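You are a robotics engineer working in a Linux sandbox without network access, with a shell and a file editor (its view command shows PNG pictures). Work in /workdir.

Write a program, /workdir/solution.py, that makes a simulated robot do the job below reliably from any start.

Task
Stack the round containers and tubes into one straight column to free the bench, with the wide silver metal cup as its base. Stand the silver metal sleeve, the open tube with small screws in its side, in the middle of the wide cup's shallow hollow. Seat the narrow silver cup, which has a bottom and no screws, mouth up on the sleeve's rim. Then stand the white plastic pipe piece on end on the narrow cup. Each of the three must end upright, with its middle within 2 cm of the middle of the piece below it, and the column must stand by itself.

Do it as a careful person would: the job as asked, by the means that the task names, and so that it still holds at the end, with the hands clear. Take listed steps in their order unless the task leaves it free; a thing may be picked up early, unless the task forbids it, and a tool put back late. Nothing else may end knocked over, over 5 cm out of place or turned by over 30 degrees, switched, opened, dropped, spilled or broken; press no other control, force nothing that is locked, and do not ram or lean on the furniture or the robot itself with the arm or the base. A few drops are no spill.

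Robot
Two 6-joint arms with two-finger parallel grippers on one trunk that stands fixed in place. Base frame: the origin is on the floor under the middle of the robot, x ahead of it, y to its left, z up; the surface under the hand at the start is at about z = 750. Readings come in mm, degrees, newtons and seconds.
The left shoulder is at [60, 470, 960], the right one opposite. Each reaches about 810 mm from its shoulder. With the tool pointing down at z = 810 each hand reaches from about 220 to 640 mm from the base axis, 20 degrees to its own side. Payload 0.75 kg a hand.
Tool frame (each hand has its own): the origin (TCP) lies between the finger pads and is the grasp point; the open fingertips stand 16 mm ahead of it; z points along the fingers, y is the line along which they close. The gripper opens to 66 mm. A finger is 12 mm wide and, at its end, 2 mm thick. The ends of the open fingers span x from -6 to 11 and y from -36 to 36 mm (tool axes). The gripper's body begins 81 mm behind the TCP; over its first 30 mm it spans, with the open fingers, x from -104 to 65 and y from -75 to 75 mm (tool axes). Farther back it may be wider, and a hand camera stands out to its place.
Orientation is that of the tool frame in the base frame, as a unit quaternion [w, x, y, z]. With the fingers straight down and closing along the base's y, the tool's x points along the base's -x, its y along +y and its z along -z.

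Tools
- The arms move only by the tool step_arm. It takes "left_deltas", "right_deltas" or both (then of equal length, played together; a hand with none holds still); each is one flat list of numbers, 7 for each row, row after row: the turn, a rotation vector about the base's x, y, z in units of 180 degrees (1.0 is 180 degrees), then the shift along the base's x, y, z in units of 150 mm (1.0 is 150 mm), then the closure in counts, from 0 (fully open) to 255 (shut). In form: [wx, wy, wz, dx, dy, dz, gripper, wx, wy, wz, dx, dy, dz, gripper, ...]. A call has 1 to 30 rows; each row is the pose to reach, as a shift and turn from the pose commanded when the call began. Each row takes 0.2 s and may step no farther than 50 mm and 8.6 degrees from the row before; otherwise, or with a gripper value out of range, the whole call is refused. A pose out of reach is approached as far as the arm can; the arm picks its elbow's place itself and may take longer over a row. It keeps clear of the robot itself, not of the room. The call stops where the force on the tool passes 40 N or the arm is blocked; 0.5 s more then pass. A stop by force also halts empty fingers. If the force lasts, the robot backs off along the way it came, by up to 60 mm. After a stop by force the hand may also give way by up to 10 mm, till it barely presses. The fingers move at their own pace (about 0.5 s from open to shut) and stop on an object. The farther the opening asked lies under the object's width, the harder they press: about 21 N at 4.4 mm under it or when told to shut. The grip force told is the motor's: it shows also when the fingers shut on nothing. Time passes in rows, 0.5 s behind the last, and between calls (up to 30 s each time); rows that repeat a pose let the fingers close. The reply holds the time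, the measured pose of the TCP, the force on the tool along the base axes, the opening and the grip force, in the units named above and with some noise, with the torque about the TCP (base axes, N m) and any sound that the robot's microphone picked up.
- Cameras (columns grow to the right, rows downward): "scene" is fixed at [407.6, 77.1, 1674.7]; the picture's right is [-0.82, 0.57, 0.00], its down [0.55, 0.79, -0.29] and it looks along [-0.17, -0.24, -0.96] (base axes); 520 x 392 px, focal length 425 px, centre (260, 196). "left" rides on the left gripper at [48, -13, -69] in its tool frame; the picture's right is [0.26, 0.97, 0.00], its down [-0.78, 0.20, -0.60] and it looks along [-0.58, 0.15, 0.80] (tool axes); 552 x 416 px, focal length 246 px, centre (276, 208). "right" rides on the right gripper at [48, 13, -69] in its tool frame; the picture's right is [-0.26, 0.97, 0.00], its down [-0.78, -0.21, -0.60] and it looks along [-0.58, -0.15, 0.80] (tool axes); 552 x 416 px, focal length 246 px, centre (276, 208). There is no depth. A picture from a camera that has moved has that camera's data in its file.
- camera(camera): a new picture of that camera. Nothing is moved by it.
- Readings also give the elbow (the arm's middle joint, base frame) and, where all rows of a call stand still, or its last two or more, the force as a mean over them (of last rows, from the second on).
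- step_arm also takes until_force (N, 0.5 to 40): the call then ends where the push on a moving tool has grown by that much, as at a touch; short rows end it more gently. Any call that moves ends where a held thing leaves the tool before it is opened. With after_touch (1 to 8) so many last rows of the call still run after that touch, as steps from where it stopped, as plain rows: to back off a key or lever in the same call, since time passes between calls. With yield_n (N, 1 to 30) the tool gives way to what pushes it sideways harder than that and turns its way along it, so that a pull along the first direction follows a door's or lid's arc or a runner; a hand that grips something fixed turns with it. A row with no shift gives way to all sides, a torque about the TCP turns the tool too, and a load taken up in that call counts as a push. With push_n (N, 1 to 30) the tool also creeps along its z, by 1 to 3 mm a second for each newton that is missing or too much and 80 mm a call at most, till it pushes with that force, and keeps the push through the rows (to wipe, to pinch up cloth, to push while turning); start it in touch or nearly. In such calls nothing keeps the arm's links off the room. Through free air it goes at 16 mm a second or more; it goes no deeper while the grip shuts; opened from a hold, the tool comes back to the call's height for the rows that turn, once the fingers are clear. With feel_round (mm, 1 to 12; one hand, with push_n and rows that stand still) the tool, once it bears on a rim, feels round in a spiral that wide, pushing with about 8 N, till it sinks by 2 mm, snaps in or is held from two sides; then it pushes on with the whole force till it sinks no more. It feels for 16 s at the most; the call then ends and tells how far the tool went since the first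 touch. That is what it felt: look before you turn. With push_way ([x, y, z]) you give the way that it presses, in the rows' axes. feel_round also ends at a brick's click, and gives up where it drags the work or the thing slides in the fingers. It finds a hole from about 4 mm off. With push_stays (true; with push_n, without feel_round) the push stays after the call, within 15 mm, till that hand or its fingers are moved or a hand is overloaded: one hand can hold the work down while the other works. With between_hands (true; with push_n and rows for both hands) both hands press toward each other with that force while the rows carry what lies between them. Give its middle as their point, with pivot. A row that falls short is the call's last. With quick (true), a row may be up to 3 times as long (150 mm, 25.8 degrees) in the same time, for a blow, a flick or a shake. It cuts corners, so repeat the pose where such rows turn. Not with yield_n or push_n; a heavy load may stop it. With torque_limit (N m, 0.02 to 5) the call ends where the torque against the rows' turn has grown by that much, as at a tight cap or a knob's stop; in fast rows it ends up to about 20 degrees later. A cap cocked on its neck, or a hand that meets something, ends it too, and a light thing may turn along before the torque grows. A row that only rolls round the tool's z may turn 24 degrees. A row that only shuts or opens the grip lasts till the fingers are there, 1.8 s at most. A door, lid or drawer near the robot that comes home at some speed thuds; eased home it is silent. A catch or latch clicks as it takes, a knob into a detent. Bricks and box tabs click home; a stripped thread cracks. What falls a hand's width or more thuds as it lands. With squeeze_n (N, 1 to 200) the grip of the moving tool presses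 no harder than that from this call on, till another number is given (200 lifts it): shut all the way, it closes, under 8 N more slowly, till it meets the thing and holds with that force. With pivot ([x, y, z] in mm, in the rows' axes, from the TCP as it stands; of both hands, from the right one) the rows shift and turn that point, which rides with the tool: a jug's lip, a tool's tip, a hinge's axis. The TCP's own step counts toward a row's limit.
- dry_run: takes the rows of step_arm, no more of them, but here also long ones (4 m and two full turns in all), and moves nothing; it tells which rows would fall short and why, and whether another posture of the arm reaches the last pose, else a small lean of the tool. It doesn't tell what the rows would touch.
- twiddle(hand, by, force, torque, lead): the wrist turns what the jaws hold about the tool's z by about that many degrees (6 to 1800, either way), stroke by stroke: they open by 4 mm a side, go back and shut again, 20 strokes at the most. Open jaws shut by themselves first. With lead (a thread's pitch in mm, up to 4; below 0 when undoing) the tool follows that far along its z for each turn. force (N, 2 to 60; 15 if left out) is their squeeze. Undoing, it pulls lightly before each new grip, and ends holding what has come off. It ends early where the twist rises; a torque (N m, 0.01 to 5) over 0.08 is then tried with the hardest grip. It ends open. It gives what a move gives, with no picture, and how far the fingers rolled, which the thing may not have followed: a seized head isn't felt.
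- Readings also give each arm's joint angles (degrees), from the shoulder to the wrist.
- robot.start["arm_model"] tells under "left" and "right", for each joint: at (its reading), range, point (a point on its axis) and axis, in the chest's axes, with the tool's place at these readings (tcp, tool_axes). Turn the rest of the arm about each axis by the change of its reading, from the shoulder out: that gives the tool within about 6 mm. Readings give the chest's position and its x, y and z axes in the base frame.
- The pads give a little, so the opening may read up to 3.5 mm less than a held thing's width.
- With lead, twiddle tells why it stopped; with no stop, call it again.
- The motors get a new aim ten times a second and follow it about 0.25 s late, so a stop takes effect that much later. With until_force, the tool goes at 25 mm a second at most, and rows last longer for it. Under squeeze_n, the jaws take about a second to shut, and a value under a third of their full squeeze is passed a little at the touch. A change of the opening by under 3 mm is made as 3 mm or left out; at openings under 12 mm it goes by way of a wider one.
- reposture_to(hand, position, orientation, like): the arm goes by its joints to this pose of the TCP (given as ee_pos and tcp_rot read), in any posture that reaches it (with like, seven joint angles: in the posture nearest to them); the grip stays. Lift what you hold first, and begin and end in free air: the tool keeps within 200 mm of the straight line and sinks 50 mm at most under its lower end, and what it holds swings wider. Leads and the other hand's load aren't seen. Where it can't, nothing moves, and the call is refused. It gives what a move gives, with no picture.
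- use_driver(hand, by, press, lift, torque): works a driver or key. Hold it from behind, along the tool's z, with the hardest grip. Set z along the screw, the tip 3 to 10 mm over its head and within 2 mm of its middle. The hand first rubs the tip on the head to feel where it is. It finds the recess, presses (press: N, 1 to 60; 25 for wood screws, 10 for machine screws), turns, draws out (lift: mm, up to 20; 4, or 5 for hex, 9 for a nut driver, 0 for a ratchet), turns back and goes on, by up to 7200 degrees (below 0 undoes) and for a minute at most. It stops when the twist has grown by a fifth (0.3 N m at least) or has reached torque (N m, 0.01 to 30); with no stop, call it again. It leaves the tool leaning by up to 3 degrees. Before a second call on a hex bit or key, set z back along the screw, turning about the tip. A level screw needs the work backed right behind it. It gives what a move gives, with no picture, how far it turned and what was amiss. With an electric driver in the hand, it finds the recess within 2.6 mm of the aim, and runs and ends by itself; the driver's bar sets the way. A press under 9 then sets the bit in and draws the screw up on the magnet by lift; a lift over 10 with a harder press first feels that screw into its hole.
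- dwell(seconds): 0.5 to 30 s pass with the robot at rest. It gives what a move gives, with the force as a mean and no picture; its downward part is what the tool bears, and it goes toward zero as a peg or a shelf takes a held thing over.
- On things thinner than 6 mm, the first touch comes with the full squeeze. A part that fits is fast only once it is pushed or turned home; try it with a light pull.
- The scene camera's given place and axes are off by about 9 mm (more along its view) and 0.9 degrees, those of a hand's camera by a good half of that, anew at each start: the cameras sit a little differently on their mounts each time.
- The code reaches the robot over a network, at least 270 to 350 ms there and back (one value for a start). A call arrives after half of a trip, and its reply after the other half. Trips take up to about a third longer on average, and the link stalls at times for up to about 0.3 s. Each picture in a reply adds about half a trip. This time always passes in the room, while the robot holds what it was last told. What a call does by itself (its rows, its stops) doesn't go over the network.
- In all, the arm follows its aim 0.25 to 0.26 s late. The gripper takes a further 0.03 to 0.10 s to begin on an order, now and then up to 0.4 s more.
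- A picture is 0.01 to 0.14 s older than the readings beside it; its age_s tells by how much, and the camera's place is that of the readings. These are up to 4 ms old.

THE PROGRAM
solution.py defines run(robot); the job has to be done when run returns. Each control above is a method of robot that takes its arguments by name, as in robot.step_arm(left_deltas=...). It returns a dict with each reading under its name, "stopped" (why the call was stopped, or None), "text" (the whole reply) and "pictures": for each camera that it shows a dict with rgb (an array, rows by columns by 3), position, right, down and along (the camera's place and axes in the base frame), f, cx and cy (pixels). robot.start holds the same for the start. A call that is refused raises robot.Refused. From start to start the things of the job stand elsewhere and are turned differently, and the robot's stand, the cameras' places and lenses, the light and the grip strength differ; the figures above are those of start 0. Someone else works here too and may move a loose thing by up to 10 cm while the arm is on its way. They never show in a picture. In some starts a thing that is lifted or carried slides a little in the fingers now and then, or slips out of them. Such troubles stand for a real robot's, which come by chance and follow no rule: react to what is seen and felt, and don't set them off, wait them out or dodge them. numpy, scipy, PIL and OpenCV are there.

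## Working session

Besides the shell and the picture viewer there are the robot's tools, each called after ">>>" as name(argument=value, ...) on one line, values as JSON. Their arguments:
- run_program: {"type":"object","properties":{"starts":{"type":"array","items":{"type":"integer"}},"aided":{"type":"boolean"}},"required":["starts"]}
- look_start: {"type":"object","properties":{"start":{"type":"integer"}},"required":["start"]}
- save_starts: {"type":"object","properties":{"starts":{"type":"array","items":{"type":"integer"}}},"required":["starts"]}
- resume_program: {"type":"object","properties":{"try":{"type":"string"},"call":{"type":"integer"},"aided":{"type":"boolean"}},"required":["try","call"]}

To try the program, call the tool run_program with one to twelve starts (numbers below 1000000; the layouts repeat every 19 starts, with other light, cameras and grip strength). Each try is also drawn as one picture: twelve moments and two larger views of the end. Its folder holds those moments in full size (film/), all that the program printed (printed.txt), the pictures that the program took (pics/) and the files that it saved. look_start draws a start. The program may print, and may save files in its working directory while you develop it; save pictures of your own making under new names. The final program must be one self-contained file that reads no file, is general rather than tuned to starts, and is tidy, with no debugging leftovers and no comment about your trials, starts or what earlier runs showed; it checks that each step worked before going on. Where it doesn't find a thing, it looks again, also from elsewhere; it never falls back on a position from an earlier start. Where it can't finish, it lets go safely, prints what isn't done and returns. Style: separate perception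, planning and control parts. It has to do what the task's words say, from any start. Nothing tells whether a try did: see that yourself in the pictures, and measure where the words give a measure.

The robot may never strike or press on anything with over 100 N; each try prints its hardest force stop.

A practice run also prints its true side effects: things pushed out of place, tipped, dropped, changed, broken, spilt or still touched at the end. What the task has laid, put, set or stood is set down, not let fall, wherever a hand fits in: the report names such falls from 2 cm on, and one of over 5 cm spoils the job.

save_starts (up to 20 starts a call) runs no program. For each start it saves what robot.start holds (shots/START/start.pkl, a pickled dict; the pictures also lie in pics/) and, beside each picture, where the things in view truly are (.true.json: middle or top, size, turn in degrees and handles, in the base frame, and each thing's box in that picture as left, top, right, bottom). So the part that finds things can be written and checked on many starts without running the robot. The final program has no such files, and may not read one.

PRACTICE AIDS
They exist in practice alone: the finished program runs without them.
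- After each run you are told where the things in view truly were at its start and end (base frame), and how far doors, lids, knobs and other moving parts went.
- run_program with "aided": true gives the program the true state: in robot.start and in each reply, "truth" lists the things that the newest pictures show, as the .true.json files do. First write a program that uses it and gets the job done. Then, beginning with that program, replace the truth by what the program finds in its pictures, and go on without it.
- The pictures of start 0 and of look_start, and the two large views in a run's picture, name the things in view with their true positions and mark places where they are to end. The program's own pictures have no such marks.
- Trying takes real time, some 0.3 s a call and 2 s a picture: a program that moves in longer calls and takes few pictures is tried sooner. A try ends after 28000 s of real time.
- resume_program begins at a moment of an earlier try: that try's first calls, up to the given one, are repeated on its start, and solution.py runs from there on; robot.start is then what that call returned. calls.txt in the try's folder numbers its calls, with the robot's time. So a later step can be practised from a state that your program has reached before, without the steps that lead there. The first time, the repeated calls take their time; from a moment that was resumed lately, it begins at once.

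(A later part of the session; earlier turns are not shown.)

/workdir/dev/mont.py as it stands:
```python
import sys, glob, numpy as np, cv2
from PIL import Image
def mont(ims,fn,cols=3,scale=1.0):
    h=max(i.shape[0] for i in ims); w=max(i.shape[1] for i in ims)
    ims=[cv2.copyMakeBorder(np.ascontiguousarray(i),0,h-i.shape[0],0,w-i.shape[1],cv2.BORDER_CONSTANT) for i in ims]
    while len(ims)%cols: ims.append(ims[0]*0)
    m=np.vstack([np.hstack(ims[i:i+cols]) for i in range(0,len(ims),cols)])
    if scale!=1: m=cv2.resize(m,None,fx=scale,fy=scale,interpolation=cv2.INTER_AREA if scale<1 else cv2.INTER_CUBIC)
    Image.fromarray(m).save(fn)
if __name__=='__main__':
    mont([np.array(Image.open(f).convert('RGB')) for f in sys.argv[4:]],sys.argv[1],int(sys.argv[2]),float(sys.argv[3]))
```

```bash
cd /workdir && cat src/b_percept.py
```

```text
# ======================================================================================
# Perception
# ======================================================================================

TIP_Z, TIP_X, TIP_THICKNESS = 16.0, (-1.2, 8.7), 1.8  # a fingertip, in tool axes
FINGER_FRONT = np.array([0.207, 0.427, -1.0])  # how its outline runs back from there
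FINGER_BACK = np.array([-0.351, 0.097, -1.0])


class Picture:
    """A camera picture with its edge fields and the pose (right, down, along) it was taken from."""

    def __init__(self, shot, pose):
        self.pose = pose
        self.f = shot["f"]
        self.centre = np.array([shot["cx"], shot["cy"]]) - 0.5
        self.rgb = shot["rgb"].astype(np.float32) + 1
        self.size = np.array(self.rgb.shape[1::-1])
        grey = self.rgb.mean(axis=2)
        self.grey = np.sqrt(grey / np.percentile(grey, 80)).astype(np.float32)
        self.slope, self.grain = edge_slope(self.grey, 0.7)
        self.direction = edge_direction(self.slope, self.grain)
        self.soft_direction = edge_direction(*edge_slope(self.grey, 1.3))
        self.blocked = np.zeros(grey.shape, np.uint8)

    def local(self, points):
        return (points - self.pose.p) @ self.pose.R

    def project(self, points):
        local = self.local(points)
        return local[..., :2] / np.maximum(local[..., 2:], 1.0) * self.f + self.centre

    def project_edge(self, points, tangents):
        """Pixels of edge points, and the edge's normals there."""
        pixels = self.project(points)
        run = unit(self.project(points + 0.1 * tangents) - pixels + 1e-12)
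        return pixels, np.stack([-run[:, 1], run[:, 0]], axis=1)

    def normal_rates(self, points, normals):
        """How far each point moves along its normal, in pixels, for each mm that it is shifted."""
        local = self.local(points)
        depth = np.maximum(local[:, 2:], 1.0)
        rates = np.hstack([normals, -(normals * local[:, :2]).sum(1, keepdims=True) / depth])
        return (rates * self.f / depth) @ self.pose.R.T

    def shows(self, pixels):
        inside = ((pixels > 3) & (pixels < self.size - 4)).all(axis=-1)
        return inside & (lookup(self.blocked, pixels) == 0)

    def block_fingers(self, tool, width):
        for side in (-1, 1):
            front, back = finger_corners(width, side)
            outline = np.array([front + 55 * FINGER_FRONT * [1, side, 1], front, front - [0, side * TIP_THICKNESS, 0],
                                back, back + 70 * FINGER_BACK * [1, side, 1], [0, side * 150, -50]])
            corners = np.clip(self.project(tool.apply(outline)), -5000, 5000)
            cv2.fillPoly(self.blocked, [np.round(corners).astype(np.int32)], 1)
        self.blocked = cv2.dilate(self.blocked, np.ones((7, 7), np.uint8))

    def nearest_edges(self, pixels, normals, rising, reach):
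        """Offset along each normal to the best edge within `reach`, and how clear that edge is (0 to 1)."""
        steps = np.arange(-reach - 0.25, reach + 0.3, 0.25)
        slopes = (sample(self.slope, pixels[:, None] + steps[:, None] * normals[:, None]) * normals[:, None]).sum(-1)
        slopes = np.where(rising[:, None], slopes, np.abs(slopes))
        before, middle, after = slopes[:, :-2], slopes[:, 1:-1], slopes[:, 2:]
        clarity = np.where((middle > before) & (middle >= after) & (middle > 0),
                           middle ** 2 / (middle ** 2 + self.grain ** 2), 0)
        best = (clarity * np.exp(-0.25 * (steps[1:-1] / reach) ** 2)).argmax(axis=1)
        a, b, c, clear = (v[np.arange(len(pixels)), best] for v in (before, middle, after, clarity))
        vertex = np.clip(0.5 * (c - a) / np.maximum(2 * b - a - c, 1e-9), -0.5, 0.5)
        return steps[best + 1] + 0.25 * vertex, clear


def sample(image, pixels):
    grid = np.clip(pixels, -10, 2000).astype(np.float32).reshape(pixels.shape[0], -1, 2)
    values = cv2.remap(image, grid, None, cv2.INTER_CUBIC, borderMode=cv2.BORDER_REPLICATE)
    return values.reshape(pixels.shape[:-1] + image.shape[2:])


def lookup(image, pixels):
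    columns = np.clip(pixels[..., 0] + 0.5, 0, image.shape[1] - 1).astype(int)
    rows = np.clip(pixels[..., 1] + 0.5, 0, image.shape[0] - 1).astype(int)
    return image[rows, columns]


def edge_slope(grey, blur):
    """The brightness gradient, and the size under which it is mostly grain."""
    smooth = cv2.GaussianBlur(grey, (0, 0), blur)
    slope = np.dstack(np.gradient(smooth)[::-1]).astype(np.float32)
    return slope, 2.0 * float(np.median(np.linalg.norm(slope, axis=2))) + 0.004 / blur


def edge_direction(slope, grain):
    return slope / np.sqrt((slope ** 2).sum(-1, keepdims=True) + grain ** 2)


def agreement(directions, normals, rising):
    """1 where a clear edge runs as expected, about 0 on plain or cluttered ground."""
    along = (directions * normals).sum(-1)
    return np.where(rising, along * np.abs(along), 2 * along ** 2 - (directions ** 2).sum(-1))


# ---- the camera's place on its hand, from the fingertips that it sees ----

def finger_corners(width, side):
    return (np.array([TIP_X[1], side * (width / 2 + TIP_THICKNESS), TIP_Z]),
            np.array([TIP_X[0], side * width / 2, TIP_Z]))


def finger_outline(width):
    """Points and tangents along both fingertips, in tool axes; the normals point off the fingers."""
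    points, tangents = [], []
    for side in (-1, 1):
        front, back = finger_corners(width, side)
        for start, run, lengths, sense in ((front, FINGER_FRONT * [1, side, 1], np.linspace(2, 22, 16), -side),
                                           (back, np.array([1.0, 0, 0]), np.linspace(1.5, 8.4, 12), -side),
                                           (back, FINGER_BACK * [1, side, 1], np.linspace(2, 26, 16), side)):
            points.append(start + lengths[:, None] * run)
            tangents.append(np.tile(sense * run, (len(lengths), 1)))
    return np.vstack(points), np.vstack(tangents)


def fit_mount(shot, mount, width):
    """The camera's pose in tool axes, starting from `mount`, and how well the fingertips match it."""
    picture = Picture(shot, mount)
    points, tangents = finger_outline(width)
    rising = np.ones(len(points), bool)
    _, normals = picture.project_edge(points, tangents)
    grid = np.meshgrid(np.arange(-14, 14.1), np.arange(-14, 14.1), np.arange(-28, 28.1, 2))
    shifts = np.stack(grid, -1).reshape(-1, 3) @ mount.R.T
    slopes = lookup(edge_slope(picture.grey, 2.5)[0], picture.project(points - shifts[:, None]))
    picture.pose = mount.shifted(shifts[np.minimum((slopes * normals).sum(-1), 0.05).sum(1).argmax()])
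    for reach in (5.0, 3.0, 2.0, 1.5, 1.5):
        pixels, normals = picture.project_edge(points, tangents)
        offsets, clarity = picture.nearest_edges(pixels, normals, rising, reach)
        rates = picture.normal_rates(points, normals)
        rates = np.hstack([rates, np.cross(points - picture.pose.p, rates)])
        weights = clarity / (1 + (2 * offsets / reach) ** 2) / 0.6 ** 2
        prior = np.array([1e-3] * 3 + [(0.4 * DEG) ** -2] * 3)
        drift = np.r_[np.zeros(3), turn_between(mount.R, picture.pose.R)]
        step = -np.linalg.solve((rates.T * weights) @ rates + np.diag(prior),
                                rates.T @ (weights * offsets) + prior * drift)
        picture.pose = Pose(turn(step[3:]) @ picture.pose.R, picture.pose.p + step[:3])
    return picture.pose, float(np.mean(clarity * (np.abs(offsets) < 0.7)))


# ---- the pose of a piece whose place is roughly known ----

@dataclass(frozen=True)
class Sighting:
    piece: Piece
    information: np.ndarray  # on (shift of the top, turn of the axis), from this picture alone
    mouth: float             # how well the mouth's edge matches, up to 1
    body: float              # how well the other edges match, up to 1
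    seen: float              # the share of the mouth that is in view

    @property
    def score(self):
        share = min(self.seen, 0.25) * 2
        return share * self.mouth + (1 - share) * self.body

    @property
    def is_clear(self):
        return self.body > 0.5 if self.piece.lies else self.seen > 0.2 and self.mouth > 0.35 and self.score > 0.5

    def noise(self, picture):
        """Covariance of the errors of the top's place and of the lean about x and y."""
        view = self.piece.top - picture.pose.p
        noise = np.linalg.inv(self.information[:5, :5] + np.diag([1e-3] * 3 + [1.0] * 2))
        noise[:3, :3] += (0.15 ** 2 + view @ view * (0.25 / picture.f) ** 2) * np.eye(3) + 0.006 ** 2 * np.outer(view, view)
        noise[3:, 3:] += (0.4 * DEG) ** 2 * np.eye(2)
        return noise


def visible_edges(picture, piece, others=()):
    """Points, tangents and places of the piece's edges that the picture can show."""
    shape, eye = piece.shape, picture.pose.p - piece.top
    u, v = across(piece.axis)
    height, beside = eye @ piece.axis, np.array([eye @ u, eye @ v])
    crest = min(shape.rings, key=lambda ring: ring[1])[:2]
    ring, points, tangents, places = circle(72), [], [], []
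    for radius, depth, place in shape.rings:
        near_side = ring @ beside > 1.1 * radius
        if place == "foot":
            shown = near_side | (height < -depth - 3)
        elif place == "inside":
            exit_point = radius * ring + depth / max(height + depth, 1.0) * (beside - radius * ring)
            shown = (np.linalg.norm(exit_point, axis=1) < shape.bore - 2) & (height > 0) | (height < -depth - 3)
        else:
            shown = (height > 3) | (near_side & (radius >= shape.radius))
        behind_crest = (place == "mouth") & ((ring @ beside - radius) * (depth - crest[1]) > height * (crest[0] - radius))
        radii, depths = np.where(behind_crest[shown, None], crest, (radius, depth)).T[..., None]
        points.append(radii * ring[shown] @ [u, v] - depths * piece.axis)
        tangents.append(ring[shown] @ [v, -u])
        faint = (place == "mouth") & (ring[shown] @ beside < -0.8 * height)  # far side, seen at a slant
        places += np.where(faint, "lip", place).tolist()
    if np.linalg.norm(beside) > max(1.5 * shape.radius, 0.2 * abs(height)):
        depths = np.linspace(6, shape.height - 4, 14 if height > np.linalg.norm(beside) else 28)[:, None]
        for side in (-1, 1):
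            angle = np.arctan2(beside[1], beside[0]) + side * np.arccos(shape.radius / np.linalg.norm(beside))
            points.append(shape.radius * (np.cos(angle) * u + np.sin(angle) * v) - depths * piece.axis)
            tangents.append(np.tile(piece.axis, (len(depths), 1)))
            places += ["side"] * len(depths)
    points = piece.top + np.vstack(points)
    shown = picture.shows(picture.project(points)) & (picture.local(points)[:, 2] > 15)
    for other in others:
        shown &= ~other.hides(points, picture.pose.p)
    return points[shown], np.vstack(tangents)[shown], np.array(places, str)[shown]


def align_piece(picture, piece, others, slack):
    """Shift the piece by up to `slack` across and along the view to where its edges match best."""
    points, tangents, places = visible_edges(picture, piece, others)
    if len(points) < 20:
        return piece
    pixels, normals = picture.project_edge(points, tangents)
    local, middle = picture.local(piece.top), picture.project(piece.top)
    scale = picture.f / max(local[2], 30.0)
    reach = min(slack * scale, 45.0)
    steps = np.linspace(-reach, reach, 2 * int(np.ceil(reach / 1.4)) + 1)
    shifts = np.stack(np.meshgrid(steps, steps), -1).reshape(-1, 2)
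    zoom = min(slack, 15.0) / np.linalg.norm(local)
    rising = places == "mouth"
    best = (-np.inf, None, None)
    for factor in 1 + np.linspace(-zoom, zoom, 2 * int(zoom * piece.shape.radius * scale / 1.2 + 0.5) + 3):
        moved = (middle + factor * (pixels - middle)) + shifts[:, None]
        scores = agreement(lookup(picture.soft_direction, moved), normals, rising) @ np.where(rising, 1.0, 0.5)
        if scores.max() > best[0]:
            best = (scores.max(), shifts[scores.argmax()], factor)
    _, shift, factor = best
    return replace(piece, top=picture.pose.apply((local + np.r_[shift * local[2] / picture.f, 0]) / factor))


def fit_piece(picture, guess, others=(), slack=6.0, lean=3 * DEG):
    """Fit the piece's edges near `guess`, whose place is good to `slack` and whose axis to `lean`."""
    piece = align_piece(picture, guess, others, slack)
    prior = np.array([slack ** -2] * 3 + [lean ** -2] * 3)
    for reach in (3.0, 2.5, 2.0, 1.5, 1.25, 1.25):
        points, tangents, places = visible_edges(picture, piece, others)
        if len(points) < 20:
            return None
        pixels, normals = picture.project_edge(points, tangents)
        mouth = places == "mouth"
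        offsets, clarity = picture.nearest_edges(pixels, normals, mouth, reach)
        rates = picture.normal_rates(points, normals)
        rates = np.hstack([rates, np.cross(points - piece.top, rates)])
        weights = np.where(mouth, 1.0, 0.5) * clarity / (1 + (2.5 * offsets / reach) ** 2)
        information = (rates.T * weights) @ rates
        drift = np.r_[piece.top - guess.top, np.cross(guess.axis, piece.axis)]
        step = np.linalg.solve(information + np.diag(prior), rates.T @ (weights * offsets) - prior * drift)
        piece = Piece(piece.shape, piece.top + step[:3], turn(step[3:]) @ piece.axis)
    match = agreement(sample(picture.direction, pixels + offsets[:, None] * normals), normals, mouth)
    match = np.maximum(match, 0) * (clarity > 0) * np.exp(-(offsets / 1.1) ** 4)
    return Sighting(piece, information, float(match[mouth].sum() / max(mouth.sum(), 1)),
                    float(match[~mouth].sum() / max((~mouth).sum(), 1)), float(np.isin(places, ("mouth", "lip")).sum() / 72))


def match_shifts(picture, piece, shifts, stride=1):
    """How well the piece's edges match, on average, when it is moved by each of the shifts."""
    points, tangents, places = (part[::stride] for part in visible_edges(picture, piece))
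    if len(points) < 26:
        return np.zeros(len(shifts))
    _, normals = picture.project_edge(points, tangents)
    directions = lookup(picture.soft_direction, picture.project(points + shifts[:, None]))
    weights = np.where(np.isin(places, ("mouth", "side")), 1.0, 0.5)
    return agreement(directions, normals, places == "mouth") @ weights / weights.sum()


def fit_held(picture, piece, tool):
    """Fit a piece that may have slid between the fingers of `tool`, or pivoted about the line between them."""
    grid = np.stack(np.meshgrid(np.arange(-9, 9.1, 0.75), np.arange(-6, 20.1, 0.75)), -1).reshape(-1, 2)
    slides, options = grid @ [np.cross(tool.R[:, 1], piece.axis), -piece.axis], []
    for pivot in np.arange(-24, 25, 2):
        rotation = turn(pivot * DEG * tool.R[:, 1])
        turned = piece.moved(Pose(rotation, tool.p - rotation @ tool.p))
        scores = match_shifts(picture, turned, slides) - 0.002 * (np.linalg.norm(grid, axis=1) + abs(pivot))
        options.append((scores.max(), replace(turned, top=turned.top + slides[scores.argmax()])))
    guesses = [piece] + [guess for _, guess in sorted(options, key=lambda option: -option[0])[:4]]
    sightings = [sighting for guess in guesses if (sighting := fit_piece(picture, guess, (), 1.5, 2 * DEG))]
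    return max(sightings, default=None,
               key=lambda sighting: sighting.score - 0.02 * min(np.linalg.norm(sighting.piece.foot - piece.foot), 3))


# ---- finding the pieces without knowing where they are ----

def ring_spots(picture, radii, level, count):
    """Places on the plane z = `level` where a ring, dark within, of one of these radii may lie."""
    cell = 1.5
    xs, ys = (np.arange(low, high, cell) for low, high in BENCH_AREA)
    plane = np.stack(np.meshgrid(xs, ys, [level]), -1)[:, :, 0]
    pixels = picture.project(plane)
    shown = picture.shows(pixels) & (picture.local(plane)[..., 2] > 20)
    slope = edge_slope(sample(picture.grey, pixels), 1.0)[0] * shown[..., None]
    field = edge_direction(slope, 0.02).astype(np.float32)
    votes = np.zeros(shown.shape, np.float32)
    for radius in radii:
        half = int(radius / cell) + 3
        dx, dy = np.meshgrid(*[np.arange(-half, half + 1) * cell] * 2)
        distance = np.hypot(dx, dy) + 1e-6
        ring = np.exp(-0.5 * ((distance - radius) / 1.0) ** 2)
        ring /= ring.sum() * distance
        votes = np.maximum(votes, cv2.filter2D(field[..., 0], -1, ring * dx, borderType=cv2.BORDER_CONSTANT)
                           + cv2.filter2D(field[..., 1], -1, ring * dy, borderType=cv2.BORDER_CONSTANT))
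    peaks = (votes >= cv2.dilate(votes, np.ones((21, 21), np.uint8))) & (votes > 0.3)
    return plane[peaks][np.argsort(-votes[peaks])[:count]]


def shades(picture, piece):
    """Log colours of the piece's rim and of its inside, against the bench round it."""
    shape, ring = piece.shape, circle(48) @ across(piece.axis)

    def colours(points):
        pixels = picture.project(points)
        pixels = pixels[picture.shows(pixels)]
        return np.log(lookup(picture.rgb, pixels)) if len(pixels) else np.full((1, 3), np.nan)

    around = np.vstack([piece.foot + (shape.radius + gap) * ring for gap in (15, 30, 45)])
    bench = colours(around[~piece.hides(around, picture.pose.p)])
    bench = np.median(bench[bench.sum(1) >= np.median(bench.sum(1))], axis=0) if np.isfinite(bench).all() else bench[0]
    rim = colours(piece.top + (shape.bore + shape.radius) / 2 * ring)
    inside = colours(np.vstack([piece.top + share * shape.bore * ring for share in (0.3, 0.55, 0.8)]))
    return rim - bench, inside - bench


def screw_evidence(picture, sleeve, others):
    """For each direction of the screws' line, in steps of 3 degrees, how much the picture speaks for it."""
    out = (circle(120) @ across(sleeve.axis))[:, None]
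    points = sleeve.top - SCREW_DEPTH * sleeve.axis + np.linspace(sleeve.shape.radius + 4, SCREW_REACH - 1, 8)[:, None] * out
    flat = points.reshape(-1, 3)
    pixels, normals = picture.project_edge(flat, np.broadcast_to(out, points.shape).reshape(-1, 3))
    shown = picture.shows(pixels)
    for piece in (sleeve, *others):
        shown &= ~piece.hides(flat, picture.pose.p)
    steps = np.linspace(-3, 3, 9)[:, None] * picture.f / np.linalg.norm(sleeve.top - picture.pose.p)
    slopes = (sample(picture.slope, pixels[:, None] + steps * normals[:, None]) * normals[:, None]).sum(-1)
    ridge = np.maximum(np.minimum(slopes.max(axis=1), -slopes.min(axis=1)), 0)
    evidence = ((ridge / (ridge + 2 * picture.grain) - 0.25) * shown).reshape(2, 60, -1)
    return evidence.sum(axis=(0, 2))


def likeness(picture, sighting):
    """How much a fitted piece looks like its kind: by its edges, and by the shades of its rim and inside."""
    rim, inside = shades(picture, sighting.piece)
    bright, dark = np.median(rim.mean(axis=1)), -np.median(inside.mean(axis=1))
    blue = np.median(inside[:, 2] - inside[:, 0])
    if not np.isfinite([bright, dark, blue]).all():
        return sighting.score - 0.2
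    white = np.clip((bright - 0.18) / 0.15, -1, 1)
    cup = np.clip((0.8 - dark) / 0.3, -1, 1) / 2 + np.clip((blue - 0.055) / 0.05, -1, 1) / 2
    cue = {PIPE: white, SLEEVE: min(-white, -cup), NARROW_CUP: min(-white, cup), WIDE_CUP: 0.5}
    return sighting.score + 0.12 * cue[sighting.piece.shape]


def same_spot(picture, piece, other):
    """Whether the mouths of two pieces cover each other in the picture."""
    size = picture.f * max(piece.shape.radius, other.shape.radius) / picture.local(piece.top)[2]
    return np.linalg.norm(picture.project(piece.top) - picture.project(other.top)) < size


def identify(picture, wanted, slack, lean, known=()):
    """Sightings of upright pieces, away from the `known` ones.  `wanted` lists (shape, height of its top)."""
    options = []
    for shape, level in wanted:
        for spot in ring_spots(picture, shape.bore * np.array([0.93, 1.0, 1.07]), level, 6):
            guess = Piece(shape, spot, UP)
            if any(same_spot(picture, guess, other) for other in known):
                continue
            sighting = fit_piece(picture, guess, known, slack, lean)
            if sighting and sighting.seen > 0.55 and sighting.mouth > 0.6 and sighting.score > 0.58:
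                misfit = (sighting.piece.top[2] - level) / (slack + 0.02 * np.linalg.norm(spot - picture.pose.p))
                options.append((likeness(picture, sighting) - 0.1 * misfit ** 2, sighting))
    found = {}
    for merit, sighting in sorted(options, key=lambda option: -option[0]):
        taken = any(same_spot(picture, sighting.piece, other.piece) for other in found.values())
        if merit > 0.6 and not taken and sighting.piece.shape not in found:
            found[sighting.piece.shape] = sighting
    return found


def find_fallen(picture, shape, bench, known=()):
    """Sightings of the piece lying on its side, the best first; either end may be given as its top."""
    cell, options = 45.0, []
    blank = replace(shape, rings=((shape.radius, 0.5, "rim"), (shape.radius, shape.height - 1, "foot")))
    steps = np.arange(-cell / 2, cell / 2, 2.5)
    shifts = np.array(list(product(steps, steps, [0.0])))
    for x, y in product(*(np.arange(low, high, cell) for low, high in BENCH_AREA)):
        middle = np.array([x, y, bench + shape.radius])
        if not (picture.shows(picture.project(middle)) and 60 < picture.local(middle)[2] < 420):
            continue
        for axis in map(forward, np.arange(0, 180, 10) * DEG):
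            top = middle + shape.height / 2 * axis
            scores = match_shifts(picture, Piece(blank, top, axis), shifts, stride=3)
            options.append((scores.max(), Piece(shape, top + shifts[scores.argmax()], axis)))
    guesses = [guess for score, guess in sorted(options, key=lambda option: -option[0])
               if score > 0.25 and all(other.distance(guess.middle) > shape.radius / 2 for other in known)]
    sightings = [fit_fallen(picture, guess, known, 5.0) for guess in guesses[:8]]
    return sorted(filter(None, sightings), key=lambda sighting: -sighting.body)


def fit_fallen(picture, guess, others, slack):
    """Fit a piece whose open end may be either of its ends."""
    sightings = [fit_piece(picture, piece, others, slack, 5 * DEG) for piece in (guess, guess.flipped)]
    return max(filter(None, sightings), key=lambda sighting: sighting.body, default=None)


def end_evidence(picture, piece, others):
    """Positive where the picture shows that the piece's top is at the given end, negative for the other end."""
    if piece.shape is SLEEVE:
        return (screw_evidence(picture, piece, others).max() - screw_evidence(picture, piece.flipped, others).max()) / 2
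    for sense, end in ((1, piece), (-1, piece.flipped)):
        if piece.shape is NARROW_CUP and unit(picture.pose.p - end.top) @ end.axis > 0.25:
            sighting = fit_piece(picture, end, others, 2.0, 2 * DEG)
            return sense * 3 * (sighting.mouth - 0.5) if sighting and sighting.seen > 0.6 else 0.0
    return 0.0


# ---- other things on the bench ----

GRID_CELL, GRID_CORNER, GRID_SIZE = 8.0, np.array([300.0, -560.0]), (60, 140)


def clutter_evidence(picture, bench):
    """For each cell of a grid on the bench: 1 where something dark or striped stands, -1 where not, 0 if unseen."""
    cells = GRID_CORNER + GRID_CELL * np.moveaxis(np.indices(GRID_SIZE), 0, -1)
    points = np.stack([np.dstack([cells, np.full(GRID_SIZE, bench + height)]) for height in (35, 60, 85, 110)])
    pixels = picture.project(points)
    stripe = cv2.getStructuringElement(cv2.MORPH_ELLIPSE, (23, 23))
    shown = picture.shows(pixels) & (picture.local(points)[..., 2] > 60) \
        & (lookup(cv2.dilate(picture.blocked, stripe), pixels) == 0)
    shade = cv2.morphologyEx(cv2.GaussianBlur(picture.grey, (0, 0), 1.5), cv2.MORPH_OPEN, stripe)
    clear = (shown & (lookup(shade, pixels) > 0.68)).any(axis=0)
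    return np.where(clear, -1, shown[0] & (shown.sum(axis=0) > 2))
```

```bash
cd /workdir && cat src/c_estimate.py
```

```text
# ======================================================================================
# Estimation
# ======================================================================================

TIP = np.array([3.7, 0.0, TIP_Z])  # midway between the fingertips, in tool axes


class Chain:
    """The kinematics of one arm's six joints."""

    def __init__(self, model, chest):
        self.moving = [index for index, (low, high) in enumerate(model["range"]) if high > low]
        self.home = np.radians(model["at"])[self.moving]
        self.limits = np.radians(model["range"])[self.moving]
        self.home_points = chest.apply(np.array(model["point"])[self.moving])
        self.home_axes = unit(np.array(model["axis"])[self.moving]) @ chest.R.T
        self.home_tool = chest @ Pose(orthonormal(model["tool_axes"]), np.array(model["tcp"]))
        self.shoulder, elbow, self.home_wrist = self.home_points[[1, 2, 4]]
        self.wrist = self.home_tool.inverse().apply(self.home_wrist)  # in tool axes
        self.span = np.linalg.norm(elbow - self.shoulder) + np.linalg.norm(self.home_wrist - elbow)

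    def frames(self, joints):
        """The tool's pose, and a point and the axis of each joint."""
        link, points, axes = Pose(np.eye(3), np.zeros(3)), [], []
        for point, axis, angle in zip(self.home_points, self.home_axes, joints - self.home):
            points.append(link.apply(point))
            axes.append(link.R @ axis)
            rotation = turn(angle * axis)
            link = link @ Pose(rotation, point - rotation @ point)
        return link @ self.home_tool, np.array(points), np.array(axes)

    def tool(self, joints):
        return self.frames(joints)[0]

    def solve(self, goal, joints):
        """The joint angles near `joints` that put the tool at `goal`, or None."""
        scale = np.array([1.0] * 3 + [200.0] * 3)
        for _ in range(40):
            tool, points, axes = self.frames(joints)
            error = scale * np.r_[goal.p - tool.p, turn_between(tool.R, goal.R)]
            if np.abs(error).max() < 0.01:
                return joints
            rates = scale * np.hstack([np.cross(axes, tool.p - points), axes])
            step = np.linalg.solve(rates @ rates.T + np.eye(6), rates @ error)
            joints = joints + step * min(1.0, 0.4 / np.abs(step).max())
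        return None


@dataclass(frozen=True)
class View:
    """A hand camera's picture, with the joint readings at which it was taken."""
    hand: str
    joints: np.ndarray
    picture: Picture


class Clutter:
    """Where other things stand on the bench; one height is taken for all of them."""

    HEIGHT, FAR = 190.0, 200.0

    def __init__(self):
        self.votes = np.zeros(GRID_SIZE)
        self.room = np.full(GRID_SIZE, self.FAR)

    def add(self, evidence):
        self.votes += evidence
        taken = cv2.morphologyEx((self.votes > 0).astype(np.uint8), cv2.MORPH_OPEN, np.ones((5, 5), np.uint8))
        outside, inside = (cv2.distanceTransform(mask, cv2.DIST_L2, 5) for mask in (1 - taken, taken))
        self.room = GRID_CELL * np.minimum(outside - inside, self.FAR / GRID_CELL)

    def distance(self, points, bench):
        """How near the nearest of the points comes; negative inside."""
        cells = (points[points[:, 2] < bench + self.HEIGHT, :2] - GRID_CORNER) / GRID_CELL
        return lookup(self.room, cells[:, ::-1]).min(initial=self.FAR)


class Estimate:
    """A Kalman filter over the errors of the joint readings, the turn of the hand cameras on their
    mounts, the height of the bench and the places of the pieces."""

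    JOINT_ERROR = np.array([1.2, 1.5, 1.5, 2.5, 2.5, 2.5]) * DEG
    JOINT_DRIFT = 0.12 * DEG  # how much these errors change in a move of 100 mm
    BENCH = 18

    def __init__(self, chains):
        self.chains = chains
        self.mounts = {}
        self.levels = {}  # for each piece whose place is known, the height of its top over the bench
        self.axes = {}    # and its axis, which is either upright or level
        self.clutter = Clutter()
        self.last_seen_from = {}
        self.state = np.zeros(27)
        self.state[self.BENCH] = BENCH_Z
        self.covariance = np.diag(np.r_[np.tile(np.r_[self.JOINT_ERROR, [0.35 * DEG] * 3], 2), 2.0, np.ones(8)] ** 2)

    @staticmethod
    def hand_slots(hand):
        return 9 * HANDS.index(hand) + np.arange(9)

    @staticmethod
    def piece_slots(shape):
        return 19 + 2 * COLUMN.index(shape) + np.arange(2)

    @property
    def bench(self):
        return self.state[self.BENCH]

    def joint_errors(self, hand):
        return self.state[self.hand_slots(hand)[:6]]

    def tool(self, hand, joints):
        return self.chains[hand].tool(joints + self.joint_errors(hand))

    def mount(self, hand):
        rotation = turn(self.state[self.hand_slots(hand)[6:]])
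        return Pose(rotation, TIP - rotation @ TIP) @ self.mounts[hand]

    def camera(self, hand, joints):
        return self.tool(hand, joints) @ self.mount(hand)

    def piece(self, shape):
        if shape not in self.levels:
            return None
        return Piece(shape, np.r_[self.state[self.piece_slots(shape)], self.bench + self.levels[shape]], self.axes[shape])

    def pieces(self, but=None):
        return [self.piece(shape) for shape in self.levels if shape is not but]

    def put(self, shape, place, level, spread, axis=UP):
        """Take the piece's top to be within about `spread` of `place`, whatever was known of it."""
        slots = self.piece_slots(shape)
        self.levels[shape], self.axes[shape] = level, axis
        self.state[slots] = place[:2]
        self.covariance[slots, :] = self.covariance[:, slots] = 0
        self.covariance[slots, slots] = spread ** 2

    def lay(self, piece, spread):
        self.put(piece.shape, piece.top, piece.shape.radius, spread, forward(heading_of(piece.axis)))

    def forget(self, shape):
        self.levels.pop(shape, None)

    def loosen(self, shape, spread):
        """Allow for the piece having been pushed by about `spread`."""
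        slots = self.piece_slots(shape)
        self.covariance[slots, slots] += spread ** 2

    def note_move(self, hand, joints):
        travel = np.linalg.norm(joints - self.last_seen_from.get(hand, joints)) * 400
        self.last_seen_from[hand] = joints
        slots = self.hand_slots(hand)[:6]
        self.covariance[slots, slots] += self.JOINT_DRIFT ** 2 * min(travel / 100 + 0.03, 2.0) / 4

    def rates(self, view, point, shape=None):
        """How the place and the lean of something at `point`, as this view shows them, change with the state."""
        tool, points, axes = self.chains[view.hand].frames(view.joints + self.joint_errors(view.hand))
        points, axes = np.vstack([points, np.tile(tool.apply(TIP), (3, 1))]), np.vstack([axes, tool.R.T])
        rates = np.zeros((5, len(self.state)))
        rates[:, self.hand_slots(view.hand)] = -np.hstack([np.cross(axes, point - points), axes[:, :2]]).T
        rates[2, self.BENCH] = 1
        if shape:
            rates[[0, 1], self.piece_slots(shape)] = 1
        return rates

    def doubt(self, view, point, shape=None):
        """How far off along x, y and z, and how much leaning, something at `point` may appear in this view."""
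        rates = self.rates(view, point, shape)
        spread = 2.5 * np.sqrt(np.diag(rates @ self.covariance @ rates.T))
        return spread[:3], max(spread[3:].max(), 1.5 * DEG)

    def absorb(self, view, sighting, limit=25.0):
        """Learn from a sighting, unless it is too far from what is expected."""
        shape = sighting.piece.shape
        noise = sighting.noise(view.picture)
        in_camera = sighting.piece.moved(view.picture.pose.inverse())
        before = self.state.copy()
        for _ in range(3):
            seen, top = in_camera.moved(self.camera(view.hand, view.joints)), self.piece(shape).top
            rates = self.rates(view, top, shape)
            axis = forward(heading_of(seen.axis)) if seen.lies else UP
            error = np.r_[seen.top - top, np.cross(axis, seen.axis)[:2]] + rates @ (self.state - before)
            weight = np.linalg.inv(rates @ self.covariance @ rates.T + noise)
            gain = self.covariance @ rates.T @ weight
            self.state = before + gain @ error
        self.last = (error, error @ weight @ error)  # DEV
        if error @ weight @ error > limit:
            self.state = before
            return False
        self.axes[shape] = axis
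        self.covariance -= gain @ rates @ self.covariance
        self.covariance = (self.covariance + self.covariance.T) / 2
        return True


class Tracker:
    """Keeps the estimate in step with what the pictures show."""

    NEAR = 300.0  # a piece that is seen whole from nearer than this overrules what was known

    def __init__(self, estimate):
        self.estimate = estimate
        self.handled = set()   # the pieces that have been in a hand, and so may stand on the column
        self.last_places = {}  # of the pieces that have gone missing
        self.mirages = []      # places where a lying piece seemed to be and was not
        self.screw_votes = np.zeros(60)
        self.end_votes = {}    # for each lying piece, how surely its top is the end that is taken for it

    def screws(self, shape):
        """The heading of the line of the piece's screws, if it has any and they have been seen."""
        return self.screw_votes.argmax() * 3 * DEG if shape is SLEEVE and self.screw_votes.max() > 1 else None

    def seat(self, shape):
        """Where the piece's foot belongs."""
        return self.estimate.piece(BELOW[shape]).top - sinks(shape) * UP

    def offset(self, shape):
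        """How far the piece is from the middle of the one below it; infinite unless it stands on that one."""
        below = self.estimate.piece(BELOW[shape])
        if below is None or self.estimate.levels.get(shape) != column_level(shape):
            return np.inf
        return apart(self.estimate.piece(shape).top, below.top)

    def lose(self, shape, place=None):
        self.last_places[shape] = self.estimate.piece(shape).top if place is None else place
        self.estimate.forget(shape)
        if shape is SLEEVE:
            self.screw_votes[:] = 0

    def levels(self, shape):
        return sorted({shape.height, column_level(shape) if shape in self.handled else shape.height})

    def wanted(self, shapes):
        return [(shape, self.estimate.bench + level) for shape in shapes for level in self.levels(shape)]

    def adopt(self, piece, spread):
        """Take the piece to stand where it was seen, with the lower part of the column if it stands that high."""
        estimate, shape = self.estimate, piece.shape
        level = min(self.levels(shape), key=lambda level: abs(estimate.bench + level - piece.top[2]))
        lower = COLUMN[:COLUMN.index(shape)] if level > shape.height else ()
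        for other in estimate.pieces():
            in_the_way = other.shape not in lower and apart(other.top, piece.top) < max(other.shape.radius, shape.radius)
            if other.shape is shape or in_the_way:
                self.lose(other.shape)
        for part in lower:
            if estimate.piece(part) is None or apart(estimate.piece(part).top, piece.top) > SLEEVE.radius:
                estimate.put(part, piece.top, column_level(part), spread)
        estimate.put(shape, piece.top, level, spread)

    def overview(self, picture, shapes):
        """Look for these pieces in a picture of the scene camera."""
        for sighting in identify(picture, self.wanted(shapes), 20.0, 2 * DEG, self.estimate.pieces()).values():
            self.adopt(sighting.piece, 16.0)

    def scan(self, view, held=None):
        """Tell apart the pieces in a hand camera's picture; gives the shapes that were seen."""
        estimate, picture = self.estimate, view.picture
        picture.pose = estimate.camera(view.hand, view.joints)
        slack, lean = estimate.doubt(view, picture.pose.apply(np.array([0, 0, 250.0])))
        slack, lean = np.clip(slack[2], 8, 25), min(lean, 5 * DEG)
        fixed = [piece for piece in estimate.pieces() if piece.lies or self.is_stacked(piece.shape)] + ([held] if held else [])
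        loose = [shape for shape in COLUMN if all(shape is not piece.shape for piece in fixed)]
        seen, taken_from = set(), picture.pose
        for shape, sighting in identify(picture, self.wanted(loose), slack, lean, fixed).items():
            sure = np.linalg.norm(sighting.piece.top - taken_from.p) < self.NEAR and sighting.seen > 0.9 and sighting.body > 0.55
            if estimate.piece(shape) is not None and estimate.absorb(view, sighting):
                seen.add(shape)
            elif sure or (estimate.piece(shape) is None
                          and not any(same_spot(picture, sighting.piece, other) for other in estimate.pieces())):
                self.adopt(sighting.piece, 60.0)
                if estimate.absorb(view, sighting):
                    seen.add(shape)
                else:
                    self.lose(shape)
            if shape is SLEEVE and shape in seen:
                self.screw_votes += screw_evidence(picture, sighting.piece, estimate.pieces(but=shape))
        picture.pose = estimate.camera(view.hand, view.joints)
        estimate.clutter.add(clutter_evidence(picture, estimate.bench))
        return seen

    def scan_fallen(self, view, shape):
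        """Look for the piece lying on its side."""
        estimate = self.estimate
        for sighting in find_fallen(view.picture, shape, estimate.bench, estimate.pieces()):
            if sighting.body > 0.6 and all(apart(sighting.piece.middle, place) > 15 for place in self.mirages):
                estimate.lay(sighting.piece, 60.0)
                if estimate.absorb(view, sighting):
                    self.end_votes[shape] = 0.0
                    self.weigh_ends(view.picture, sighting.piece)
                    return
                estimate.forget(shape)

    def weigh_ends(self, picture, piece):
        """Take the other end of a lying piece for its top where the pictures speak for that."""
        shape = piece.shape
        votes = self.end_votes.get(shape, 0.0) + end_evidence(picture, piece, self.estimate.pieces(but=shape))
        print("   ends", votes)  # DEV
        if votes < 0:
            self.estimate.lay(self.estimate.piece(shape).flipped, 4.0)
        self.end_votes[shape] = abs(votes)

    def is_stacked(self, shape):
        """Whether the piece is part of a column of two or more."""
        return self.offset(shape if shape in BELOW else SLEEVE) < np.inf

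    def in_view(self, view, shape, held):
        """Whether enough of the piece's mouth should show past the held piece."""
        places = visible_edges(view.picture, self.estimate.piece(shape), self.estimate.pieces(but=shape) + [held])[2]
        return (places == "mouth").sum() > 18

    def follow(self, view, shape, held=None):
        """Look for the piece where it should be; tells whether it is there."""
        estimate, picture = self.estimate, view.picture
        picture.pose = estimate.camera(view.hand, view.joints)
        expected, others = estimate.piece(shape), estimate.pieces(but=shape) + ([held] if held else [])
        slack, lean = estimate.doubt(view, expected.top, shape)
        for slack in (max(slack.max(), 4.0), max(slack.max(), 12.0)):
            sighting = fit_piece(picture, expected, others, slack, 6 * DEG if expected.lies else lean)
            if sighting and sighting.is_clear:
                break
        else:
            self.mirages += [expected.middle] * expected.lies
            return False
        if not estimate.absorb(view, sighting):
            estimate.loosen(shape, slack)
            if not estimate.absorb(view, sighting):
                return False
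        if expected.lies:
            self.weigh_ends(picture, sighting.piece)
        elif shape is SLEEVE and held is None:
            self.screw_votes += screw_evidence(picture, sighting.piece, others)
        return True

    def in_hand(self, view, held):
        """The held piece in the camera's axes, or None; `held` is how it last lay there."""
        camera = view.picture.pose
        sighting = fit_held(view.picture, held.moved(camera), camera @ self.estimate.mount(view.hand).inverse())
        return sighting.piece.moved(camera.inverse()) if sighting and sighting.score > 0.4 else None
```

```bash
cd /workdir && cat dev/harness.py dev/lib.py dev/calls.py; ls; ls dev; ls runs | tail -20
```

```text
# ---------------------------------------------------------------- development harness
import pickle as _pk, traceback as _tb, time as _time
from PIL import Image as _Im
np.set_printoptions(suppress=True, precision=2, linewidth=200)
_TN={'metal sleeve':SLEEVE,'wide metal cup':WIDE_CUP,'narrow metal cup':NARROW_CUP,'pipe offcut':PIPE}
class _Spy:
    def __init__(s, r): s.r=r; s.start=r.start; s.Refused=r.Refused; s.log=[]; s.n=0; s.truth={}; s.clock=0; s.now=[]; s.tr(r.start)
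    def tr(s,o):
        if o.get('truth'): s.now=o['truth']
        for t in o.get('truth') or []:
            if t['name'] in _TN:
                old=s.truth.get(t['name']); load=_job and _job[0].load
                if old and np.linalg.norm(np.subtract(old['centre'],t['centre']))>4 and not (load and load.shape is _TN[t['name']]):
                    print(f'   [{s.n}] TRUTH moved',t['name'],old['centre'],t['centre'],'tilt',t['tilt'])
                s.truth[t['name']]=t
    def __getattr__(s, n):
        def f(**k):
            if s.n>900: raise RuntimeError('too many calls')
            o=getattr(s.r,n)(**k); s.n+=1; s.log.append((n,k,{a:b for a,b in o.items() if a not in('pictures','truth')})); s.tr(o); s.clock=o.get('clock',s.clock)
            if o.get('stopped'): print(f'   [{s.n}] STOPPED',o['stopped'])
            for l in o['text'].split('\n'):
                if 'sound' in l or 'thud' in l or 'hear' in l: print('   TEXT',l)
            return o
        return f
_job=[]
_init=Job.__init__
def _init2(self,r):
    _job.append(self); _init(self,r)
Job.__init__=_init2
_print=print
def print(*a):
    l=' '.join(str(x) for x in a); _log.write(l+'\n'); _log.flush()
    if not l.startswith((' ','left','right','width')) or 'TRUTH' in l: _print(l.strip()[:1800 if 'Traceback' in l else 130])
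_log=open('log.txt','w')
_spy=None; _pics=[]; _views=[]
def _trace(self, goal):
    print(f'   [{_spy.n}] settle {self.hand[0]} err',self.pose.apply(TIP)-goal.apply(TIP),'lead',self.lead)
Arm.trace=_trace
_note=Arm.note
def _note2(self, reply):
    _note(self, reply); self.force=np.array(reply[self.hand+'_wrist_force'])
Arm.note=_note2
def _flush():
    while _pics:
        p=_pics.pop(); keep=p.pose
        im=np.clip(255*(p.rgb/np.percentile(p.rgb,98))**.8,0,255).astype(np.uint8)
        for pose,piece,others in p.fits:
            p.pose=pose; P,_,pl=visible_edges(p,piece,others)
            for u,k in zip(p.project(P),pl):
                u=np.round(u).astype(int); im[u[1],u[0]]=(255,0,0) if k=='mouth' else (0,255,0)
        p.pose=keep
        cv2.putText(im,f'{p.number} {p.hand}',(4,14),0,.5,(255,255,0))
        _Im.fromarray(im).save(f'ov_{p.number:03d}.jpg',quality=93,subsampling=0)
_picture=Arm.view
def _picture2(self):
    _flush()
    v=_picture(self); p=v.picture; p.number=_spy.n; p.fits=[]; _pics.append(p); p.hand=self.hand; E=self.estimate; load=_job[0].load
    _views.append(dict(n=p.number,hand=p.hand,pose=(p.pose.R,p.pose.p),tool=(self.pose.R,self.pose.p),width=self.width,bench=E.bench,truth=_spy.now,
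        known=[(k.shape.name,k.top,k.axis) for k in E.pieces()],held=load and (load.shape.name,load.piece.top,load.piece.axis)))
    return v
Arm.view=_picture2
_fit=fit_piece
_quiet=[0]
def fit_piece(picture, guess, others=(), slack=6.0, lean=3*DEG):
    s=_fit(picture, guess, others, slack, lean)
    if not _quiet[0]:
        if s is None: print(f'   [{_spy.n}] fit {guess.shape.name}: none')
        else:
            print(f'   [{_spy.n}] fit {guess.shape.name} d={np.linalg.norm(s.piece.top-picture.pose.p):.0f} slack {slack:.1f} top',s.piece.top,'shift',s.piece.top-guess.top,'axis',s.piece.axis/DEG,f'm{s.mouth:.2f} b{s.body:.2f} seen{s.seen:.2f}')
            if hasattr(picture,'fits'): picture.fits.append((picture.pose,s.piece,list(others)))
    return s
def _wrap(name):
    g=globals().get(name)
    def w(picture,*a,**k):
        _quiet[0]+=1
        try: f=g(picture,*a,**k)
        finally: _quiet[0]-=1
        for s in (f.values() if isinstance(f,dict) else f):
            t=[t for n,t in _spy.truth.items() if _TN[n] is s.piece.shape]
            print(f'   [{_spy.n}] {name}',s.piece.shape.name,f'd={np.linalg.norm(s.piece.top-picture.pose.p):.0f}',s.piece.top,s.piece.axis,f'm{s.mouth:.2f} b{s.body:.2f} seen{s.seen:.2f}',('off',s.piece.middle-t[0]['centre']) if t else '')
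            if hasattr(picture,'fits'): picture.fits.append((picture.pose,s.piece,[]))
        return f
    if g: globals()[name]=w
_wrap('identify'); _wrap('find_fallen')
_absorb=Estimate.absorb
def _absorb2(self,view,sighting,*a,**k):
    ok=_absorb(self,view,sighting,*a,**k)
    print('      absorb',sighting.piece.shape.name,ok,self.last[0][:3],self.last[0][3:]/DEG,'chi2 %.1f'%self.last[1],'->',self.piece(sighting.piece.shape).top)
    return ok
Estimate.absorb=_absorb2
_run=run
def run(robot):
    global _spy
    _spy=_Spy(robot); t0=_time.process_time()
    try: _run(_spy)
    except Exception: print(_tb.format_exc())
    finally:
        print('calls',_spy.n,'clock',_spy.clock,'cpu %.0f'%(_time.process_time()-t0)); _flush()
        _pk.dump(_spy.log,open('log.pkl','wb')); _pk.dump(_views,open('views.pkl','wb'))
import glob
for _f in sorted(glob.glob('/workdir/src/*.py')): exec(compile(open(_f).read(),_f,'exec'))
import pickle, json, sys
sys.path.insert(0,'/workdir/dev')
from mont import mont
np.set_printoptions(suppress=True,precision=2,linewidth=200)
TN={'metal sleeve':SLEEVE,'wide metal cup':WIDE_CUP,'narrow metal cup':NARROW_CUP,'pipe offcut':PIPE}
def campose(p): return Pose(orthonormal([p['right'],p['down'],p['along']]),np.array(p['position'],float))
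def toolpose(d,h):
    q=d[h+'_tcp_rot']; return Pose(Rotation.from_quat([*q[1:],q[0]]).as_matrix(),np.array(d[h+'_ee_pos'],float))
def draw(pic,pieces,scale=2,im=None):
    if im is None:
        im=np.clip(255*(pic.rgb/np.percentile(pic.rgb,98))**.8,0,255).astype(np.uint8); im[pic.blocked>0,2]=120
        im=cv2.resize(im,None,fx=scale,fy=scale,interpolation=cv2.INTER_CUBIC)
    for p in pieces:
        P,_,pl=visible_edges(pic,p,[o for o in pieces if o is not p and o.shape is not p.shape])
        for u,k in zip(pic.project(P),pl):
            u=np.round((u+.5)*scale-.5).astype(int); im[u[1]:u[1]+1+(scale>2),u[0]:u[0]+1+(scale>2)]=(255,0,0) if k=='mouth' else (0,255,0)
    return im
from PIL import Image
import os
BY={s.name:s for s in COLUMN}
def views(d):
    V=pickle.load(open(d+'/views.pkl','rb')); F=[f for f in sorted(glob.glob(d+'/pics/*.png')) if 'scene' not in f and not os.path.basename(f).startswith('000_')]
    assert len(F)==len(V),(d,len(F),len(V))
    for v,f in zip(V,F): v['file']=f
    return {v['n']:v for v in V}
def pic(v):
    j=json.load(open(v['file'][:-3]+'json')); j['rgb']=np.array(Image.open(v['file']).convert('RGB'))
    p=Picture(j,Pose(*v['pose'])); p.block_fingers(Pose(*v['tool']),v['width']); return p
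def known(v): return [Piece(BY[n],t,a) for n,t,a in v['known']]
def held(v): return v['held'] and Piece(BY[v['held'][0]],*v['held'][1:])
import pickle,sys,numpy as np
np.set_printoptions(suppress=True,precision=1,linewidth=220)
L=pickle.load(open('/workdir/runs/'+sys.argv[1]+'/log.pkl','rb'))
for i in range(int(sys.argv[2]),int(sys.argv[3])+1):
    n,k,o=L[i-1]
    if n!='step_arm': print(i,n); continue
    h='left' if 'left_deltas' in k else 'right'; d=np.reshape(k[h+'_deltas'],(-1,7))
    print(i,h[0],len(d),'d',d[-1,3:6]*150,d[-1,:3]*180,'pos',np.array(o[h+'_ee_pos']),'F',np.array(o[h+'_wrist_force']),'w',o[h+'_grip_width'],'j',np.array(o[h+'_joint angles'])[[0,1,3,4,5,6]],(o['stopped'] or '')[:30])
__pycache__
dev
pics
runs
shots
solution.py
src
start0
ba.py
build.sh
calls.py
common.py
crop.png
crop.py
det0.pkl
det30.pkl
ed.py
em.py
fing.py
harness.py
jm.py
jm2.py
jm3.py
jm4.py
jm5.py
jm6.py
left0.png
left1.png
lib.py
list.py
m.png
mont.py
prof.py
prof2.py
prof3.py
right0.png
right1.png
scene0.png
scene1.png
slips.py
src_v1
src_v2
t_c0.py
t_c1.py
t_det.py
t_det2.py
t_force.py
t_held.py
t_id.py
t_lay.py
t_mc.py
t_plan.py
t_right.py
t_screw.py
v1.py
x_entry.py
x_noise.py
x_pipe.py
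x_pipe2.py
010_start4
011_start0
011_start4
012_start4
013_start4
014_start4
015_start4
016_start0
016_start16
016_start4
017_start0
017_start1
017_start2
017_start9
018_start0
018_start3
018_start4
018_start5
018_start6
018_start7
```

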